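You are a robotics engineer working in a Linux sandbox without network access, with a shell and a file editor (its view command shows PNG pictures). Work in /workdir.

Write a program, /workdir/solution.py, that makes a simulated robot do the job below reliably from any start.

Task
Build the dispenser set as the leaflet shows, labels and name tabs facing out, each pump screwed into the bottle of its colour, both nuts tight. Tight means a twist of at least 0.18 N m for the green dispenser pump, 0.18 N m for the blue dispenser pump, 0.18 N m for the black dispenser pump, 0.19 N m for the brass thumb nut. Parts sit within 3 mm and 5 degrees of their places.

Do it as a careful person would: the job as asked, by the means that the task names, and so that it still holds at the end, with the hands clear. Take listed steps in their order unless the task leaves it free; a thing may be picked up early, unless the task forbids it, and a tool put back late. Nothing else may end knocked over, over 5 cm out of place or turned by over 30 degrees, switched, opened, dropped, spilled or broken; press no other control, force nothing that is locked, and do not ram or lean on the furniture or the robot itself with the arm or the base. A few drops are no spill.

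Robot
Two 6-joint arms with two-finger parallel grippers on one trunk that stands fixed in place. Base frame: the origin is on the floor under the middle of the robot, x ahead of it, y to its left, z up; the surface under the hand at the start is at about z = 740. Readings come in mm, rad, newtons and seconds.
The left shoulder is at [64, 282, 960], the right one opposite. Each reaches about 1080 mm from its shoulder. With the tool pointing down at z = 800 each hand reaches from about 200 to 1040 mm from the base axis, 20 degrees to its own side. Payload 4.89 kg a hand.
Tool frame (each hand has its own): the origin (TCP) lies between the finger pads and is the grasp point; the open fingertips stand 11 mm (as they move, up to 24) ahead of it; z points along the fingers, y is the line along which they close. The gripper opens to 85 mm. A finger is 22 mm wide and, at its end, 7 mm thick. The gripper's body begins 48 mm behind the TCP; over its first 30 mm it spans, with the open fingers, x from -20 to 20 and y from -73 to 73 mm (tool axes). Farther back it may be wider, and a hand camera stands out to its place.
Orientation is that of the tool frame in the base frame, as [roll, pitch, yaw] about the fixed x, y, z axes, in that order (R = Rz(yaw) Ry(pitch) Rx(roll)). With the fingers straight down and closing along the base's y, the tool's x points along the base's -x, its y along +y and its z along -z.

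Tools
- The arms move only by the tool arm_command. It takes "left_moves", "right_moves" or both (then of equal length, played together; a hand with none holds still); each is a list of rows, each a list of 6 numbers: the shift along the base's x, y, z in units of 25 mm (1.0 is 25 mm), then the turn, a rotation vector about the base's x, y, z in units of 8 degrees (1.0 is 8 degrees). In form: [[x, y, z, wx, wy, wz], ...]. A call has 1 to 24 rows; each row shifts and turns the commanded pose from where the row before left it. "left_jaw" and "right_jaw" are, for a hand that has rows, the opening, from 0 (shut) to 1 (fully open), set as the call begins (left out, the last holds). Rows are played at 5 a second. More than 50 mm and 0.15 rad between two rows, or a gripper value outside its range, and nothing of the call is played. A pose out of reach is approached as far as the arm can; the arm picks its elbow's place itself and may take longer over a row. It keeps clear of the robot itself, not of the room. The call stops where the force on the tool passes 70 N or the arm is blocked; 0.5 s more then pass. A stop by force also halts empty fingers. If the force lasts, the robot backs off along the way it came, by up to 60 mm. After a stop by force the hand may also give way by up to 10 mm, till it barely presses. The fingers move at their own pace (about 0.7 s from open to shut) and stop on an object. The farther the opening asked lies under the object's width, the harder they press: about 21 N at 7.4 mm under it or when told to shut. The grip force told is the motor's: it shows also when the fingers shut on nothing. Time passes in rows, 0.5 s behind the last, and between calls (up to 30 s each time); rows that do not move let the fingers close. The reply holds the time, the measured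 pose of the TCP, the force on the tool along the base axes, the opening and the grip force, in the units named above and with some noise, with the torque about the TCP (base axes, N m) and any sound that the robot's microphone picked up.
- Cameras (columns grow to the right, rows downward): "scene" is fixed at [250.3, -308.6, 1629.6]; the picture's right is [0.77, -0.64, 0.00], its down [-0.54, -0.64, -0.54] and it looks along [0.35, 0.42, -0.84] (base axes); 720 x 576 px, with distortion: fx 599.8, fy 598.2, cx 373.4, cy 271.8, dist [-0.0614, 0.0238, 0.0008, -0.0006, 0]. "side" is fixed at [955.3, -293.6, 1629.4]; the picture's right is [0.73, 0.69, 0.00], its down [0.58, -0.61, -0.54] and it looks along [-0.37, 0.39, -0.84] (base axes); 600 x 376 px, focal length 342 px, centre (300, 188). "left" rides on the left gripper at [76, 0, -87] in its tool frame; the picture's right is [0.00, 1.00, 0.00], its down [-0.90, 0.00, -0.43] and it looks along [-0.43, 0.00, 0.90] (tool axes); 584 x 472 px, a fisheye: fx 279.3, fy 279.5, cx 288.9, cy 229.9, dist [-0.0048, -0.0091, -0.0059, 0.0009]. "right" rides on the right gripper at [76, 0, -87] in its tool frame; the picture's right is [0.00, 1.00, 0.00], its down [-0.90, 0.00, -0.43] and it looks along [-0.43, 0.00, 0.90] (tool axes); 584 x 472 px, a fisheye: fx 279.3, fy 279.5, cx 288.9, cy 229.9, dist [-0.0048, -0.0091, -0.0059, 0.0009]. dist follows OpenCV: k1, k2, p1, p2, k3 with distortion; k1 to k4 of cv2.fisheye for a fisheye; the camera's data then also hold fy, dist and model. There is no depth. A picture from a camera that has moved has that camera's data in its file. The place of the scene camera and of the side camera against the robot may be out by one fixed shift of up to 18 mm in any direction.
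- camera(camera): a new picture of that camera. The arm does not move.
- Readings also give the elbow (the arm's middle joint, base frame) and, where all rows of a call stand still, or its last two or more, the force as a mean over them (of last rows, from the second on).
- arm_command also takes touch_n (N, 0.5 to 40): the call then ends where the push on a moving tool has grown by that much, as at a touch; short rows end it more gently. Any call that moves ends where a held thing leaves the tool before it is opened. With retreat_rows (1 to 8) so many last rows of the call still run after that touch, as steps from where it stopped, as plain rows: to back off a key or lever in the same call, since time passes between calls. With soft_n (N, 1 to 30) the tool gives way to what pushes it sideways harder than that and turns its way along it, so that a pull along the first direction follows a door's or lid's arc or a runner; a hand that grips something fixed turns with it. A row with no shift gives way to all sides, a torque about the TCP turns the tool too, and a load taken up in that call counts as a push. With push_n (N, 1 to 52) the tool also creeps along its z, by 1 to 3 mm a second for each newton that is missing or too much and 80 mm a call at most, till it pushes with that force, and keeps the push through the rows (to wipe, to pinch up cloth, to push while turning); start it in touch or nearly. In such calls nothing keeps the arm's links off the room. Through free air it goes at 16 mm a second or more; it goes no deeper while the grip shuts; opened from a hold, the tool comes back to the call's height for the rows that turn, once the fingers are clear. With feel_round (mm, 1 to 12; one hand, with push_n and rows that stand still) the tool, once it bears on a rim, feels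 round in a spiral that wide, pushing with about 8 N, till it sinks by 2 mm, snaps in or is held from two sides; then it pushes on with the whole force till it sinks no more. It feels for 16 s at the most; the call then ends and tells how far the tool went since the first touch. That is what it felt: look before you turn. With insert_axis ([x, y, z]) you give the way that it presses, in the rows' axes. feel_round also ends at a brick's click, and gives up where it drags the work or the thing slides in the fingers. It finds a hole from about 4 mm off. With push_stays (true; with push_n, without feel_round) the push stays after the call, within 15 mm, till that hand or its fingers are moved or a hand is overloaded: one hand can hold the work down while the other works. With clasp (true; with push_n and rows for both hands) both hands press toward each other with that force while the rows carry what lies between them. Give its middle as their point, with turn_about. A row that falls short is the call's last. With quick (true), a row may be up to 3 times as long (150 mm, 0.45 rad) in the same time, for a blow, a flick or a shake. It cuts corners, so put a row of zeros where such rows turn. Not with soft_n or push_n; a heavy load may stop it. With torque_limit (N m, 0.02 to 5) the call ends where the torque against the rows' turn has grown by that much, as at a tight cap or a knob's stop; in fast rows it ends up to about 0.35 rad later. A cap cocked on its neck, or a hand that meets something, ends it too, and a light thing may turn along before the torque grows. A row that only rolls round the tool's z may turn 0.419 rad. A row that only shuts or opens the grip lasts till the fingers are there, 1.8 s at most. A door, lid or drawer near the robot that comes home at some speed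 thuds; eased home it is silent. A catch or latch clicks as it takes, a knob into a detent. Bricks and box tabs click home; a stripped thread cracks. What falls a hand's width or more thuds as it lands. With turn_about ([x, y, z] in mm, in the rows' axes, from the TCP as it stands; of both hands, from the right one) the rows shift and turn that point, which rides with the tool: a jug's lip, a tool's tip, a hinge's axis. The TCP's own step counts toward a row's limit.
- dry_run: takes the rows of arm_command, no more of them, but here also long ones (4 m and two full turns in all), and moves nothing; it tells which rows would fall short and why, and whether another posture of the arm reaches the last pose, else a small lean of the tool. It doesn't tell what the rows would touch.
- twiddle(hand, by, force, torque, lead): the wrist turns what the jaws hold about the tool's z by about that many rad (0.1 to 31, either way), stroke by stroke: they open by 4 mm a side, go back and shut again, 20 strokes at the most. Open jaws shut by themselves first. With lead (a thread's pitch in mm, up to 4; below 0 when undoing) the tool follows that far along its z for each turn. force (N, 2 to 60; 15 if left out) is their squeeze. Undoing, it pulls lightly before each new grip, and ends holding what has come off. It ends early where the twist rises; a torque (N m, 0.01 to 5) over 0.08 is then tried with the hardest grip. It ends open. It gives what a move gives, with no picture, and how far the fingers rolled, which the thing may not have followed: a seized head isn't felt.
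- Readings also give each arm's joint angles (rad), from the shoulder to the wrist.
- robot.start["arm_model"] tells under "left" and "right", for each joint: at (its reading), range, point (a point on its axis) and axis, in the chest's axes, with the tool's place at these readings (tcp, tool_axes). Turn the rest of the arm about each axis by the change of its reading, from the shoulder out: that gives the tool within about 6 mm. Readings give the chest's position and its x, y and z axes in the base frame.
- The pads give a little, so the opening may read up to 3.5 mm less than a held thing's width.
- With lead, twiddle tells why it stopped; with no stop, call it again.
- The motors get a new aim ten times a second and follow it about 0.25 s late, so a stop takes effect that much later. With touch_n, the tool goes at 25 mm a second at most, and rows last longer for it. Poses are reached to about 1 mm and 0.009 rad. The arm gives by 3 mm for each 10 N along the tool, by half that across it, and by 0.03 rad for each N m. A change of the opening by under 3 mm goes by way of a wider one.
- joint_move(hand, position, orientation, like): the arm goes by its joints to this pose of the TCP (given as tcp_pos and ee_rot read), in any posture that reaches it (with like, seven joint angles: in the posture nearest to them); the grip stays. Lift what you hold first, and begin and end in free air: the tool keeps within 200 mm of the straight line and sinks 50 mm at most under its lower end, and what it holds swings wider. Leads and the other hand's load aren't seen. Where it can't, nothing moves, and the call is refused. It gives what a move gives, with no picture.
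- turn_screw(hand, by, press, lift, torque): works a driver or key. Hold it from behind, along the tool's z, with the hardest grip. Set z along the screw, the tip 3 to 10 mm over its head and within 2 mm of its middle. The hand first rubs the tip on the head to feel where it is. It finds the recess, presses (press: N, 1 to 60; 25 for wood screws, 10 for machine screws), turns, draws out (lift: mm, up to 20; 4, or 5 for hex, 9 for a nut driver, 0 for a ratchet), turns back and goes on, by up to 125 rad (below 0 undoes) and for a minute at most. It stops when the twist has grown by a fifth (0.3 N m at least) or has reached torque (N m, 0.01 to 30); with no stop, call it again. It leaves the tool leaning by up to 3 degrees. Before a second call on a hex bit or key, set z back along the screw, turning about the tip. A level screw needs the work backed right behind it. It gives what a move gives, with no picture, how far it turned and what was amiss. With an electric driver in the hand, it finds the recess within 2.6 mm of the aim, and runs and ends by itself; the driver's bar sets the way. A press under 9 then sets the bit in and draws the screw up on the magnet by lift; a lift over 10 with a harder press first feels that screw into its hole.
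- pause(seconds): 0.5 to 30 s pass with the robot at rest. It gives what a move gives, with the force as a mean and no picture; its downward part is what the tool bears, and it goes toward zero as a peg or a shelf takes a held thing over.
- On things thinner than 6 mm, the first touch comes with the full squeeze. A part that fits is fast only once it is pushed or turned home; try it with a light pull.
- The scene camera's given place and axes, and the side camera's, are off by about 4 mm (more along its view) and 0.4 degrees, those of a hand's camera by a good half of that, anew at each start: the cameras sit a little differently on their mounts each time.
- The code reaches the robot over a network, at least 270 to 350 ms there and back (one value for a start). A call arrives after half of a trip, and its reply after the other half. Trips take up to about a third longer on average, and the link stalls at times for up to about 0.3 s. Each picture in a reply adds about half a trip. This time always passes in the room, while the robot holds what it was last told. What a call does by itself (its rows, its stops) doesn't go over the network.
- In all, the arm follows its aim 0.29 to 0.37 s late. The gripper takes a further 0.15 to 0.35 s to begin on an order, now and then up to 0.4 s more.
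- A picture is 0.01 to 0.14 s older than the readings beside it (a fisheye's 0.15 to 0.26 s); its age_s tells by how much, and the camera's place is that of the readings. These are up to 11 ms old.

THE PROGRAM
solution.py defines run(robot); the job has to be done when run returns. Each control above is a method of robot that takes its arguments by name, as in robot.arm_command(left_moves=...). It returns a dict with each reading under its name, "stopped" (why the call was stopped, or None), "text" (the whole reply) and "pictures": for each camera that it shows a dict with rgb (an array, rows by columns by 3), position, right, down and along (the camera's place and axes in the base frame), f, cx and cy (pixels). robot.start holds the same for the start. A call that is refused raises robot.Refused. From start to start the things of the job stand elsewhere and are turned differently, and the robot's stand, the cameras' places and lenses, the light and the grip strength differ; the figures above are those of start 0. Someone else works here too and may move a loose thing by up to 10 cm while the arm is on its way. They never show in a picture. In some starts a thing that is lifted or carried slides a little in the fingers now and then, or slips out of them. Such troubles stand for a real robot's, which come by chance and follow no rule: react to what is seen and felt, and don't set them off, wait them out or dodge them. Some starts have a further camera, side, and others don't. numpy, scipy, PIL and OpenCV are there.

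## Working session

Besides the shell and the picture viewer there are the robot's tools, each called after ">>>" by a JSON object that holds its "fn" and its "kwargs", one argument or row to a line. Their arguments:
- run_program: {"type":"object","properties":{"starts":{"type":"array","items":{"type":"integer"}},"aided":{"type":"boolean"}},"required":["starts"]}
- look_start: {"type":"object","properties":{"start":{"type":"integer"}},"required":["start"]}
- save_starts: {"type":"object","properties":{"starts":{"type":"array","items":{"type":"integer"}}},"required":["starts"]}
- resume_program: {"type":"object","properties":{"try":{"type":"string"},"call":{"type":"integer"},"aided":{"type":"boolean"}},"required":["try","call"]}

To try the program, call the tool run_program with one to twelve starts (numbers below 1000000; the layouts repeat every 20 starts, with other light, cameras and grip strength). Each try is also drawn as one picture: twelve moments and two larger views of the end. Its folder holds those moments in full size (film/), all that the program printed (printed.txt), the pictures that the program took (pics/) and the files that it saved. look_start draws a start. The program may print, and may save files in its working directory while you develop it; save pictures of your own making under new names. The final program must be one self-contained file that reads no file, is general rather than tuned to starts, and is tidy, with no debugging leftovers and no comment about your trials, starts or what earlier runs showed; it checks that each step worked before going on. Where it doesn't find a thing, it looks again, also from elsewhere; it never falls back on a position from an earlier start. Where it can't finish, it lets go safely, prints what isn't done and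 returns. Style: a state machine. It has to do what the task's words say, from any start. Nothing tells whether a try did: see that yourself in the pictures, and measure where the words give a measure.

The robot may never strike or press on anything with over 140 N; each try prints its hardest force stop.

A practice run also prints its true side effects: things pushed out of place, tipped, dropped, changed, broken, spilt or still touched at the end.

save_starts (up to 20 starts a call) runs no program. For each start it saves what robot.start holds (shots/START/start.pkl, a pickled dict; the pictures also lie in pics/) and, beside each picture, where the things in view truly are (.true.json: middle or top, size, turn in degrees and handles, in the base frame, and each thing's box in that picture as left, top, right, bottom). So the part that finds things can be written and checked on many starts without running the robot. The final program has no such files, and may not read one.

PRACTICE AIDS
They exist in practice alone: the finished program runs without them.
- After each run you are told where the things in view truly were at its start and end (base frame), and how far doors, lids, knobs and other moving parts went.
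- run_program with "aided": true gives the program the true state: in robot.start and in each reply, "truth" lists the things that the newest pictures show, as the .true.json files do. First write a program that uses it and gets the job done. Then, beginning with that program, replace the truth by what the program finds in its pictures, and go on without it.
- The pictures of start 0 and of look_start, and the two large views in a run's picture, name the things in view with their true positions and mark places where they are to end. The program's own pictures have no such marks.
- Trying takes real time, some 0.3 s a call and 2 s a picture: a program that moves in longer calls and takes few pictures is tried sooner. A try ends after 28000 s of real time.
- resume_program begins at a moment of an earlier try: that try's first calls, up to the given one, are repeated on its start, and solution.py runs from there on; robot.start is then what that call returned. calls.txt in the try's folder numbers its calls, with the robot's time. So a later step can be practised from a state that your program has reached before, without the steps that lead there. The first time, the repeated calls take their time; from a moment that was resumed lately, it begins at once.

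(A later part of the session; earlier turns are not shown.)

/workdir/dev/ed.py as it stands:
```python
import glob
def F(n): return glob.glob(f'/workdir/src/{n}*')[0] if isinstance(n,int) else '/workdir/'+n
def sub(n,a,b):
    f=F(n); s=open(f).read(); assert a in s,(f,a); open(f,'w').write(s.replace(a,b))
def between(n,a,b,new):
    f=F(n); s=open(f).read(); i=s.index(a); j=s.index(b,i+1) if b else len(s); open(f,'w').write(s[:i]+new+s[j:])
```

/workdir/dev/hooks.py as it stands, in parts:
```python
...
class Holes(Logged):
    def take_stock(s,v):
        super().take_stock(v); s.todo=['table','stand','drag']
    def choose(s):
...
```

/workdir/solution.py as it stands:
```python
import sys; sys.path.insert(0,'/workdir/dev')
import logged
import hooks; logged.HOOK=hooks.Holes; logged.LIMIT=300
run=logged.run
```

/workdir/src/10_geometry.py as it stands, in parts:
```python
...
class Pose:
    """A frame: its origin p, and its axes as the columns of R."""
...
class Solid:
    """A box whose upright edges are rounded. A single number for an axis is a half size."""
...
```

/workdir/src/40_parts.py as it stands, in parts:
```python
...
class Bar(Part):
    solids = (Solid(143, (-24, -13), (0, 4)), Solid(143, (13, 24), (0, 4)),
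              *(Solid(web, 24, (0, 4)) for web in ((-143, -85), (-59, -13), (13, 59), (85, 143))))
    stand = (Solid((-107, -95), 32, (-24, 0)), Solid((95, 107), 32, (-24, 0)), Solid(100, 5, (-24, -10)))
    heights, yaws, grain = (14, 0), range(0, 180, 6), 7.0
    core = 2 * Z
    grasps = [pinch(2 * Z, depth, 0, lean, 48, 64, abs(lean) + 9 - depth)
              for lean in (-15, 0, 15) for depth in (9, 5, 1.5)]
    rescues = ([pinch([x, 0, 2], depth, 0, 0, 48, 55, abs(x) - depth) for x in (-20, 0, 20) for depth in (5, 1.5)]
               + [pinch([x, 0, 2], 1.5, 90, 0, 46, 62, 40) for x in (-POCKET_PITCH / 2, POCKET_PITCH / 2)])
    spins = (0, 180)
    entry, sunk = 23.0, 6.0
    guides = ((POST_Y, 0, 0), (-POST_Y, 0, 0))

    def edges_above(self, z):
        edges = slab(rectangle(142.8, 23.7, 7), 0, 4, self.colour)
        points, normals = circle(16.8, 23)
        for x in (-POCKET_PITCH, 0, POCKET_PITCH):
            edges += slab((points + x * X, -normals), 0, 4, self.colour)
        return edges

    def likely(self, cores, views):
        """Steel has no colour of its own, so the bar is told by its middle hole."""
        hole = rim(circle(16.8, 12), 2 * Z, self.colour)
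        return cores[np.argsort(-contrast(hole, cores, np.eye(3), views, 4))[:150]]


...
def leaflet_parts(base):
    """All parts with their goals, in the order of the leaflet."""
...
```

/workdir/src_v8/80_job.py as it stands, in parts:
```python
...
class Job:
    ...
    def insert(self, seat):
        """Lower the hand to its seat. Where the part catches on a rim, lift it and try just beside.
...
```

>>> {"fn": "run_program", "kwargs": {
  "starts": [941,947],
  "aided": true
}}

```text
start 941: the program ran to its end; ended at 121 s after 63 calls; force stops 0; side effects: none; picture: runs/037_start941/film.png
truly, at the start (base frame, mm): body wash bottle middle [362.0, 115.0, 804.0], turned -117.0 degrees; green name tab middle [501.0, 218.0, 759.0], turned -104.0 degrees; conditioner bottle middle [691.0, 213.0, 804.0], turned -123.0 degrees; blue name tab middle [539.0, 208.0, 759.0], turned -104.0 degrees; lotion bottle middle [514.0, 315.0, 804.0], turned -3.0 degrees; black name tab middle [462.0, 227.0, 759.0], turned -104.0 degrees; locking bar middle [520.0, -1.0, 756.0], turned -82.0 degrees; drip trough middle [433.0, -3.0, 748.0], turned -91.0 degrees; green dispenser pump middle [680.0, -326.0, 811.0], turned -89.0 degrees; blue dispenser pump middle [540.0, -328.0, 811.0], turned -89.0 degrees; black dispenser pump middle [610.0, -327.0, 811.0], turned -89.0 degrees; brass thumb nut middle [431.0, -328.0, 747.0], turned -21.0 degrees; brass thumb nut middle [512.0, -229.0, 747.0], turned -96.0 degrees; blue dispenser pump head middle [541.0, -333.0, 896.0], slid to -0.0 (shut 0.0, open 11.0); black dispenser pump head middle [611.0, -332.0, 896.0], slid to -0.0 (shut 0.0, open 11.0); green dispenser pump head middle [680.0,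 -331.0, 896.0], slid to -0.0 (shut 0.0, open 11.0)
truly, at the end (base frame, mm): body wash bottle middle [362.0, 115.0, 804.0], turned -117.0 degrees; green name tab middle [501.0, 218.0, 759.0], turned -104.0 degrees; conditioner bottle middle [691.0, 213.0, 804.0], turned -123.0 degrees; blue name tab middle [539.0, 208.0, 759.0], turned -104.0 degrees; lotion bottle middle [514.0, 315.0, 804.0], turned -3.0 degrees; black name tab middle [462.0, 227.0, 759.0], turned -104.0 degrees; locking bar middle [520.0, -1.0, 756.0], turned -82.0 degrees; drip trough middle [433.0, -3.0, 748.0], turned -91.0 degrees; green dispenser pump middle [680.0, -326.0, 811.0], turned -89.0 degrees; blue dispenser pump middle [540.0, -328.0, 811.0], turned -89.0 degrees; black dispenser pump middle [610.0, -327.0, 811.0], turned -89.0 degrees; brass thumb nut middle [431.0, -328.0, 747.0], turned -21.0 degrees; brass thumb nut middle [512.0, -229.0, 747.0], turned -96.0 degrees; dispenser stand middle [655.0, 0.0, 805.0], turned -90.0 degrees; bar rest middle [520.0, -1.0, 747.0], turned -82.0 degrees; leaflet middle [866.0, -50.0, 873.0], turned -94.0 degrees
truly, parts that move: blue dispenser pump head slides from 0 (shut) to 11 (open) mm: -0 at the start, -0 to -0 on the way, -0 at the end; black dispenser pump head slides from 0 (shut) to 11 (open) mm: -0 at the start, -0 to -0 on the way, -0 at the end; green dispenser pump head slides from 0 (shut) to 11 (open) mm: -0 at the start, -0 to -0 on the way, -0 at the end
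TODO table [519.3, -1.4, 753.5] yaw 97.8 tilt 0.0 [511.0, -229.6, 739.5] yaw -1.1 tilt 0.0
Traceback (most recent call last):
  File "/workdir/dev/logged.py", line 86, in run
    try: j.run()
         ~~~~~^^
  File "/workdir/src/80_job.py", line 59, in run
    state = self.step(state)
  File "/workdir/dev/logged.py", line 20, in step
    s.dump(state)
    ~~~~~~^^^^^^^
  File "/workdir/dev/logged.py", line 31, in dump
    b=io.BytesIO(); P(b).dump((state,vars(s)))
                    ~~~~~~~~~^^^^^^^^^^^^^^^^^
AttributeError: Can't get local object 'Holes.choose.<locals>.<lambda>'
calls 63 real 98 cpu 28

start 947: the program ran to its end; ended at 122 s after 63 calls; force stops 0; side effects: none; picture: runs/037_start947/film.png
truly, at the start (base frame, mm): body wash bottle middle [740.0, 246.0, 804.0], turned -8.0 degrees; green name tab middle [557.0, 123.0, 759.0], turned -95.0 degrees; conditioner bottle middle [648.0, 218.0, 804.0], turned 74.0 degrees; blue name tab middle [597.0, 120.0, 759.0], turned -95.0 degrees; lotion bottle middle [899.0, 260.0, 804.0], turned -154.0 degrees; black name tab middle [517.0, 126.0, 759.0], turned -95.0 degrees; locking bar middle [642.0, -90.0, 756.0], turned -92.0 degrees; drip trough middle [532.0, -99.0, 748.0], turned 98.0 degrees; green dispenser pump middle [838.0, -374.0, 811.0], turned -90.0 degrees; blue dispenser pump middle [698.0, -375.0, 811.0], turned -90.0 degrees; black dispenser pump middle [768.0, -374.0, 811.0], turned -90.0 degrees; brass thumb nut middle [649.0, -490.0, 747.0], turned 63.0 degrees; brass thumb nut middle [751.0, -480.0, 747.0], turned -154.0 degrees; blue dispenser pump head middle [698.0, -380.0, 896.0], slid to -0.0 (shut 0.0, open 11.0); black dispenser pump head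 middle [768.0, -380.0, 896.0], slid to -0.0 (shut 0.0, open 11.0); tab block middle [557.0, 123.0, 747.0], turned -95.0 degrees
truly, at the end (base frame, mm): body wash bottle middle [740.0, 246.0, 804.0], turned -8.0 degrees; green name tab middle [557.0, 123.0, 759.0], turned -95.0 degrees; conditioner bottle middle [648.0, 218.0, 804.0], turned 74.0 degrees; blue name tab middle [597.0, 120.0, 759.0], turned -95.0 degrees; lotion bottle middle [899.0, 260.0, 804.0], turned -154.0 degrees; black name tab middle [517.0, 126.0, 759.0], turned -95.0 degrees; locking bar middle [642.0, -90.0, 756.0], turned -92.0 degrees; drip trough middle [532.0, -99.0, 748.0], turned 98.0 degrees; green dispenser pump middle [838.0, -374.0, 811.0], turned -90.0 degrees; blue dispenser pump middle [698.0, -375.0, 811.0], turned -90.0 degrees; black dispenser pump middle [768.0, -374.0, 811.0], turned -90.0 degrees; brass thumb nut middle [649.0, -490.0, 747.0], turned 63.0 degrees; brass thumb nut middle [751.0, -480.0, 747.0], turned -154.0 degrees; dispenser stand middle [755.0, -100.0, 805.0], turned -90.0 degrees; bar rest middle [642.0, -90.0, 747.0], turned -92.0 degrees; leaflet middle [972.0, -99.0, 873.0], turned -90.0 degrees
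truly, parts that move: blue dispenser pump head slides from 0 (shut) to 11 (open) mm: -0 at the start, -0 to -0 on the way, -0 at the end; black dispenser pump head slides from 0 (shut) to 11 (open) mm: -0 at the start, -0 to -0 on the way, -0 at the end; green dispenser pump head slides from 0 (shut) to 11 (open) mm: -0 at the start, -0 to -0 on the way, -0 at the end
TODO table [643.0, -90.5, 753.6] yaw 88.4 tilt 0.0 [752.4, -481.3, 739.6] yaw 0.0 tilt 0.0
Traceback (most recent call last):
  File "/workdir/dev/logged.py", line 86, in run
    try: j.run()
         ~~~~~^^
  File "/workdir/src/80_job.py", line 59, in run
    state = self.step(state)
  File "/workdir/dev/logged.py", line 20, in step
    s.dump(state)
    ~~~~~~^^^^^^^
  File "/workdir/dev/logged.py", line 31, in dump
    b=io.BytesIO(); P(b).dump((state,vars(s)))
                    ~~~~~~~~~^^^^^^^^^^^^^^^^^
AttributeError: Can't get local object 'Holes.choose.<locals>.<lambda>'
calls 63 real 98 cpu 23
```

```bash
cd /workdir && cat >> dev/hooks.py <<'E'
    def dump(s,state): pass
E
```

```text
(no output)
```

>>> {"fn": "run_program", "kwargs": {
  "starts": [941,947],
  "aided": true
}}

```text
start 941: the program ran to its end; ended at 242 s after 108 calls; force stops 0; side effects: none; picture: runs/038_start941/film.png
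truly, at the start (base frame, mm): body wash bottle middle [362.0, 115.0, 804.0], turned -117.0 degrees; green name tab middle [501.0, 218.0, 759.0], turned -104.0 degrees; conditioner bottle middle [691.0, 213.0, 804.0], turned -123.0 degrees; blue name tab middle [539.0, 208.0, 759.0], turned -104.0 degrees; lotion bottle middle [514.0, 315.0, 804.0], turned -3.0 degrees; black name tab middle [462.0, 227.0, 759.0], turned -104.0 degrees; locking bar middle [520.0, -1.0, 756.0], turned -82.0 degrees; drip trough middle [433.0, -3.0, 748.0], turned -91.0 degrees; green dispenser pump middle [680.0, -326.0, 811.0], turned -89.0 degrees; blue dispenser pump middle [540.0, -328.0, 811.0], turned -89.0 degrees; black dispenser pump middle [610.0, -327.0, 811.0], turned -89.0 degrees; brass thumb nut middle [431.0, -328.0, 747.0], turned -21.0 degrees; brass thumb nut middle [512.0, -229.0, 747.0], turned -96.0 degrees; blue dispenser pump head middle [541.0, -333.0, 896.0], slid to -0.0 (shut 0.0, open 11.0); black dispenser pump head middle [611.0, -332.0, 896.0], slid to -0.0 (shut 0.0, open 11.0); green dispenser pump head middle [680.0, -331.0, 896.0], slid to -0.0 (shut 0.0, open 11.0)
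truly, at the end (base frame, mm): body wash bottle middle [362.0, 115.0, 804.0], turned -117.0 degrees; green name tab middle [501.0, 218.0, 759.0], turned -104.0 degrees; conditioner bottle middle [691.0, 213.0, 804.0], turned -123.0 degrees; blue name tab middle [539.0, 208.0, 759.0], turned -104.0 degrees; lotion bottle middle [514.0, 315.0, 804.0], turned -3.0 degrees; black name tab middle [462.0, 227.0, 759.0], turned -104.0 degrees; locking bar middle [520.0, -2.0, 756.0], turned -82.0 degrees; drip trough middle [433.0, -3.0, 748.0], turned -91.0 degrees; green dispenser pump middle [680.0, -326.0, 811.0], turned -89.0 degrees; blue dispenser pump middle [540.0, -328.0, 811.0], turned -89.0 degrees; black dispenser pump middle [610.0, -327.0, 811.0], turned -89.0 degrees; brass thumb nut middle [431.0, -328.0, 747.0], turned -21.0 degrees; brass thumb nut middle [528.0, -229.0, 747.0], turned -96.0 degrees; grid frame middle [465.0, -655.0, 754.0], turned -90.0 degrees; card reader middle [445.0, 510.0, 747.0], turned -94.0 degrees; frame rest middle [465.0, -655.0, 746.0], turned -90.0 degrees
truly, parts that move: blue dispenser pump head slides from 0 (shut) to 11 (open) mm: -0 at the start, -0 to -0 on the way, -0 at the end; black dispenser pump head slides from 0 (shut) to 11 (open) mm: -0 at the start, -0 to -0 on the way, -0 at the end; green dispenser pump head slides from 0 (shut) to 11 (open) mm: -0 at the start, -0 to -0 on the way, -0 at the end
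TODO table [519.3, -1.5, 753.6] yaw 97.8 tilt 0.0 [511.1, -229.6, 739.6] yaw 1.3 tilt 0.0
CLOSED 46 38.4
#70 PICK: the fingers did not close on the locking bar
TODO stand [519.6, -1.2, 753.6] yaw -82.3 tilt 0.0 [511.1, -229.6, 739.6] yaw 1.3 tilt 0.0
CLOSED 46 38.4
#84 PICK: the fingers did not close on the locking bar
TODO drag [520.5, -1.6, 753.6] yaw -82.2 tilt 0.0 [511.1, -229.6, 739.6] yaw 1.3 tilt 0.0
TODO end [520.5, -1.6, 753.6] yaw -82.2 tilt 0.0 [527.9, -229.2, 739.6] yaw -0.9 tilt 0.0
Not done: black bottle, blue bottle, green bottle, locking bar, left nut, right nut, black pump, blue pump, green pump, drip trough, black name tab, blue name tab, green name tab.
calls 108 real 165 cpu 29

start 947: the program ran to its end; ended at 239 s after 102 calls; force stops 0; side effects: none; picture: runs/038_start947/film.png
truly, at the start (base frame, mm): body wash bottle middle [740.0, 246.0, 804.0], turned -8.0 degrees; green name tab middle [557.0, 123.0, 759.0], turned -95.0 degrees; conditioner bottle middle [648.0, 218.0, 804.0], turned 74.0 degrees; blue name tab middle [597.0, 120.0, 759.0], turned -95.0 degrees; lotion bottle middle [899.0, 260.0, 804.0], turned -154.0 degrees; black name tab middle [517.0, 126.0, 759.0], turned -95.0 degrees; locking bar middle [642.0, -90.0, 756.0], turned -92.0 degrees; drip trough middle [532.0, -99.0, 748.0], turned 98.0 degrees; green dispenser pump middle [838.0, -374.0, 811.0], turned -90.0 degrees; blue dispenser pump middle [698.0, -375.0, 811.0], turned -90.0 degrees; black dispenser pump middle [768.0, -374.0, 811.0], turned -90.0 degrees; brass thumb nut middle [649.0, -490.0, 747.0], turned 63.0 degrees; brass thumb nut middle [751.0, -480.0, 747.0], turned -154.0 degrees; blue dispenser pump head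 middle [698.0, -380.0, 896.0], slid to -0.0 (shut 0.0, open 11.0); black dispenser pump head middle [768.0, -380.0, 896.0], slid to -0.0 (shut 0.0, open 11.0); tab block middle [557.0, 123.0, 747.0], turned -95.0 degrees
truly, at the end (base frame, mm): body wash bottle middle [740.0, 246.0, 804.0], turned -8.0 degrees; green name tab middle [557.0, 123.0, 759.0], turned -95.0 degrees; conditioner bottle middle [648.0, 218.0, 804.0], turned 74.0 degrees; blue name tab middle [597.0, 120.0, 759.0], turned -95.0 degrees; lotion bottle middle [899.0, 260.0, 804.0], turned -154.0 degrees; black name tab middle [517.0, 126.0, 759.0], turned -95.0 degrees; locking bar middle [642.0, -90.0, 756.0], turned -92.0 degrees; drip trough middle [532.0, -99.0, 748.0], turned 98.0 degrees; green dispenser pump middle [838.0, -374.0, 811.0], turned -90.0 degrees; blue dispenser pump middle [698.0, -375.0, 811.0], turned -90.0 degrees; black dispenser pump middle [768.0, -374.0, 811.0], turned -90.0 degrees; brass thumb nut middle [649.0, -490.0, 747.0], turned 63.0 degrees; brass thumb nut middle [760.0, -481.0, 747.0], turned -154.0 degrees; lock cover middle [560.0, 710.0, 754.0], turned -89.0 degrees; switch module middle [590.0, -580.0, 757.0], turned -87.0 degrees; grid frame middle [565.0, -755.0, 754.0], turned -90.0 degrees
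truly, parts that move: blue dispenser pump head slides from 0 (shut) to 11 (open) mm: -0 at the start, -0 to -0 on the way, -0 at the end; black dispenser pump head slides from 0 (shut) to 11 (open) mm: -0 at the start, -0 to -0 on the way, -0 at the end; green dispenser pump head slides from 0 (shut) to 11 (open) mm: -0 at the start, -0 to -0 on the way, -0 at the end
TODO table [642.9, -90.4, 753.8] yaw 88.4 tilt 0.0 [752.3, -481.1, 739.8] yaw -0.3 tilt 0.0
CLOSED 46 38.5
#72 PICK: the fingers did not close on the locking bar
TODO stand [643.1, -90.4, 753.8] yaw -91.7 tilt 0.0 [752.3, -481.1, 739.8] yaw -0.3 tilt 0.0
CLOSED 46 38.3
#82 PICK: the fingers did not close on the locking bar
TODO drag [643.4, -90.8, 753.8] yaw -91.5 tilt 0.0 [752.3, -481.1, 739.8] yaw -0.3 tilt 0.0
TODO end [643.4, -90.8, 753.8] yaw -91.5 tilt 0.0 [760.9, -481.3, 739.8] yaw -2.4 tilt 0.0
Not done: black bottle, blue bottle, green bottle, locking bar, left nut, right nut, black pump, blue pump, green pump, drip trough, black name tab, blue name tab, green name tab.
calls 102 real 164 cpu 26
```

```bash
cd /workdir && python3 - <<'E'
import sys; sys.path.insert(0,'dev')
from ed import *
sub(40,"1.5, 90, 0, 46, 62, 40)","1.5, 90, 0, 38, 60, 40)")
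sub(40,'''(Solid(143, (-24, -13), (0, 4)), Solid(143, (13, 24), (0, 4)),
              *(Solid(web, 24, (0, 4)) for web in ((-143, -85), (-59, -13), (13, 59), (85, 143))))''',
'''(Solid(143, (-24, -14), (0, 4)), Solid(143, (14, 24), (0, 4)),
              *(Solid(web, 14, (0, 4)) for web in ((-143, -86), (-58, -14), (14, 58), (86, 143))))''')
sub('dev/hooks.py',"s.todo=['table','stand','drag']","s.todo=['table','stand','end']")
E
python3 -c "
import sys; sys.path.insert(0,'dev')
from core import *
print(len(leaflet_parts(Pose())[3].skin))"; grep -n "\.skin" src/*.py | cut -c1-170
```

```text
336
src/40_parts.py:78:        self.skin = np.vstack([np.r_[solid.block(), skin(solid.block(), 8)] for solid in self.solids])
src/40_parts.py:106:        return pose.at(self.skin)[:, 2].max()
src/40_parts.py:109:        return pose.at(self.skin)[:, 2].min()
src/60_bench.py:108:        for points in ((frame.inv() @ part.pose).at(part.skin) for part in self.parts if part.taken and part.pose):
src/60_bench.py:224:        points = pose.at(part.skin[::2])
src/60_bench.py:294:            spot = Pose(point, axes) @ Pose(-part.skin.mean(0) * Z)
src/60_bench.py:296:            points = spot.at(part.skin[::3])
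src/60_bench.py:362:        solids, points = self.solids(part), part.pose.at(part.skin)
src/70_finding.py:79:    borne = [pose for pose in poses if clearance(balls(pose.at(part.skin), 10), bench.supports(part), 0) < 0]
src/80_job.py:261:        outline = balls(self.part.pose.at(self.part.skin), 0)
src/80_job.py:386:        hand = np.vstack([hand_balls(round(arm.opening)), *(balls(way.at(part.skin), 0) for way in (hold, sagged))])
```

>>> {"fn": "run_program", "kwargs": {
  "starts": [941,947],
  "aided": true
}}

```text
start 941: the program ran to its end; ended at 281 s after 119 calls; force stops 0; side effects: none; picture: runs/039_start941/film.png
truly, at the start (base frame, mm): body wash bottle middle [362.0, 115.0, 804.0], turned -117.0 degrees; green name tab middle [501.0, 218.0, 759.0], turned -104.0 degrees; conditioner bottle middle [691.0, 213.0, 804.0], turned -123.0 degrees; blue name tab middle [539.0, 208.0, 759.0], turned -104.0 degrees; lotion bottle middle [514.0, 315.0, 804.0], turned -3.0 degrees; black name tab middle [462.0, 227.0, 759.0], turned -104.0 degrees; locking bar middle [520.0, -1.0, 756.0], turned -82.0 degrees; drip trough middle [433.0, -3.0, 748.0], turned -91.0 degrees; green dispenser pump middle [680.0, -326.0, 811.0], turned -89.0 degrees; blue dispenser pump middle [540.0, -328.0, 811.0], turned -89.0 degrees; black dispenser pump middle [610.0, -327.0, 811.0], turned -89.0 degrees; brass thumb nut middle [431.0, -328.0, 747.0], turned -21.0 degrees; brass thumb nut middle [512.0, -229.0, 747.0], turned -96.0 degrees; blue dispenser pump head middle [541.0, -333.0, 896.0], slid to -0.0 (shut 0.0, open 11.0); black dispenser pump head middle [611.0, -332.0, 896.0], slid to -0.0 (shut 0.0, open 11.0); green dispenser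 pump head middle [680.0, -331.0, 896.0], slid to -0.0 (shut 0.0, open 11.0)
truly, at the end (base frame, mm): body wash bottle middle [362.0, 115.0, 804.0], turned -117.0 degrees; green name tab middle [501.0, 218.0, 759.0], turned -104.0 degrees; conditioner bottle middle [691.0, 213.0, 804.0], turned -123.0 degrees; blue name tab middle [539.0, 208.0, 759.0], turned -104.0 degrees; lotion bottle middle [514.0, 315.0, 804.0], turned -3.0 degrees; black name tab middle [462.0, 227.0, 759.0], turned -104.0 degrees; locking bar middle [519.0, -2.0, 756.0], turned -82.0 degrees; drip trough middle [433.0, -3.0, 748.0], turned -91.0 degrees; green dispenser pump middle [680.0, -326.0, 811.0], turned -89.0 degrees; blue dispenser pump middle [540.0, -328.0, 811.0], turned -89.0 degrees; black dispenser pump middle [610.0, -327.0, 811.0], turned -89.0 degrees; brass thumb nut middle [431.0, -328.0, 747.0], turned -21.0 degrees; brass thumb nut middle [512.0, -229.0, 747.0], turned -96.0 degrees; grid frame middle [465.0, -655.0, 754.0], turned -90.0 degrees; frame rest middle [465.0, -655.0, 746.0], turned -90.0 degrees; card reader middle [445.0, 510.0, 747.0], turned -94.0 degrees
truly, parts that move: blue dispenser pump head slides from 0 (shut) to 11 (open) mm: -0 at the start, -0 to -0 on the way, -0 at the end; black dispenser pump head slides from 0 (shut) to 11 (open) mm: -0 at the start, -0 to -0 on the way, -0 at the end; green dispenser pump head slides from 0 (shut) to 11 (open) mm: -0 at the start, -0 to -0 on the way, -0 at the end
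TODO table [519.3, -1.3, 753.3] yaw 97.8 tilt 0.0 [511.1, -229.4, 739.3] yaw -0.3 tilt 0.0
CLOSED 38 38.3
TODO stand [575.4, 361.1, 739.3] yaw -44.9 tilt 0.0 [511.1, -229.4, 739.3] yaw -0.3 tilt 0.0
CLOSED 38 38.1
TODO end [519.2, -2.1, 753.3] yaw -82.5 tilt 0.0 [511.1, -229.4, 739.3] yaw -0.3 tilt 0.0
Not done: black bottle, blue bottle, green bottle, locking bar, left nut, right nut, black pump, blue pump, green pump, drip trough, black name tab, blue name tab, green name tab.
calls 119 real 250 cpu 50

start 947: the program ran to its end; ended at 267 s after 115 calls; force stops 0; side effects: none; picture: runs/039_start947/film.png
truly, at the start (base frame, mm): body wash bottle middle [740.0, 246.0, 804.0], turned -8.0 degrees; green name tab middle [557.0, 123.0, 759.0], turned -95.0 degrees; conditioner bottle middle [648.0, 218.0, 804.0], turned 74.0 degrees; blue name tab middle [597.0, 120.0, 759.0], turned -95.0 degrees; lotion bottle middle [899.0, 260.0, 804.0], turned -154.0 degrees; black name tab middle [517.0, 126.0, 759.0], turned -95.0 degrees; locking bar middle [642.0, -90.0, 756.0], turned -92.0 degrees; drip trough middle [532.0, -99.0, 748.0], turned 98.0 degrees; green dispenser pump middle [838.0, -374.0, 811.0], turned -90.0 degrees; blue dispenser pump middle [698.0, -375.0, 811.0], turned -90.0 degrees; black dispenser pump middle [768.0, -374.0, 811.0], turned -90.0 degrees; brass thumb nut middle [649.0, -490.0, 747.0], turned 63.0 degrees; brass thumb nut middle [751.0, -480.0, 747.0], turned -154.0 degrees; blue dispenser pump head middle [698.0, -380.0, 896.0], slid to -0.0 (shut 0.0, open 11.0); black dispenser pump head middle [768.0, -380.0, 896.0], slid to -0.0 (shut 0.0, open 11.0); tab block middle [557.0, 123.0, 747.0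], turned -95.0 degrees
truly, at the end (base frame, mm): body wash bottle middle [740.0, 246.0, 804.0], turned -8.0 degrees; green name tab middle [557.0, 123.0, 759.0], turned -95.0 degrees; conditioner bottle middle [648.0, 218.0, 804.0], turned 74.0 degrees; blue name tab middle [597.0, 120.0, 759.0], turned -95.0 degrees; lotion bottle middle [899.0, 260.0, 804.0], turned -154.0 degrees; black name tab middle [517.0, 126.0, 759.0], turned -95.0 degrees; locking bar middle [642.0, -90.0, 756.0], turned -92.0 degrees; drip trough middle [532.0, -99.0, 748.0], turned 98.0 degrees; green dispenser pump middle [838.0, -374.0, 811.0], turned -90.0 degrees; blue dispenser pump middle [698.0, -375.0, 811.0], turned -90.0 degrees; black dispenser pump middle [768.0, -374.0, 811.0], turned -90.0 degrees; brass thumb nut middle [649.0, -490.0, 747.0], turned 63.0 degrees; brass thumb nut middle [751.0, -480.0, 747.0], turned -154.0 degrees; lock cover middle [560.0, 710.0, 754.0], turned -89.0 degrees; switch module middle [590.0, -580.0, 757.0], turned -87.0 degrees; grid frame middle [565.0, -755.0, 754.0], turned -90.0 degrees
truly, parts that move: blue dispenser pump head slides from 0 (shut) to 11 (open) mm: -0 at the start, -0 to -0 on the way, -0 at the end; black dispenser pump head slides from 0 (shut) to 11 (open) mm: -0 at the start, -0 to -0 on the way, -0 at the end; green dispenser pump head slides from 0 (shut) to 11 (open) mm: -0 at the start, -0 to -0 on the way, -0 at the end
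TODO table [643.0, -90.3, 754.1] yaw 88.4 tilt 0.0 [752.5, -481.0, 740.1] yaw -0.1 tilt 0.0
CLOSED 38 38.5
TODO stand [585.6, -400.8, 740.1] yaw -89.9 tilt 0.0 [752.5, -481.0, 740.1] yaw -0.1 tilt 0.0
CLOSED 38 38.5
TODO end [643.0, -91.0, 754.1] yaw -91.9 tilt 0.0 [752.5, -481.0, 740.1] yaw -0.1 tilt 0.0
Not done: black bottle, blue bottle, green bottle, locking bar, left nut, right nut, black pump, blue pump, green pump, drip trough, black name tab, blue name tab, green name tab.
calls 115 real 225 cpu 43
```

```bash
cd /workdir && export OMP_NUM_THREADS=1 OPENBLAS_NUM_THREADS=1 && python3 -c "
import sys; sys.path.insert(0,'dev')
from core import *
p=leaflet_parts(Pose())[3].skin; b=p[p[:,2]>2]; print(len(b),b.mean(0))" && dev/build && cp solution.py sol_040.py && cp -r src src_v9 && awk 'length>120' solution.py; diff sol_034.py solution.py
```

```text
24 [0. 0. 4.]
235a236,240
> def pressing_on(point, yaw, lean):
>     """The tool pose in which the lowest edge of the shut fingers is on a point."""
>     return Pose(point, pointing_down(yaw, lean)) @ Pose([-10 * np.sign(lean), 0, -fingertip(0)])
> 
> 
850c855,856
<     solids = (Solid(143, 24, (0, 4)),)
---
>     solids = (Solid(143, (-24, -14), (0, 4)), Solid(143, (14, 24), (0, 4)),
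>               *(Solid(web, 14, (0, 4)) for web in ((-143, -86), (-58, -14), (14, 58), (86, 143))))
856c862,863
<     rescues = [pinch([x, 0, 2], depth, 0, 0, 48, 55, abs(x) - depth) for x in (-20, 0, 20) for depth in (5, 1.5)]
---
>     rescues = ([pinch([x, 0, 2], depth, 0, 0, 48, 55, abs(x) - depth) for x in (-20, 0, 20) for depth in (5, 1.5)]
>                + [pinch([x, 0, 2], 1.5, 90, 0, 38, 60, 40) for x in (-POCKET_PITCH / 2, POCKET_PITCH / 2)])
1571c1578
<             tools = [pinch(spot, -abs(lean) / 5, heading(way) + yaw, lean, 0, 0).pose
---
>             tools = [pressing_on(spot, heading(way) + yaw, lean)
```

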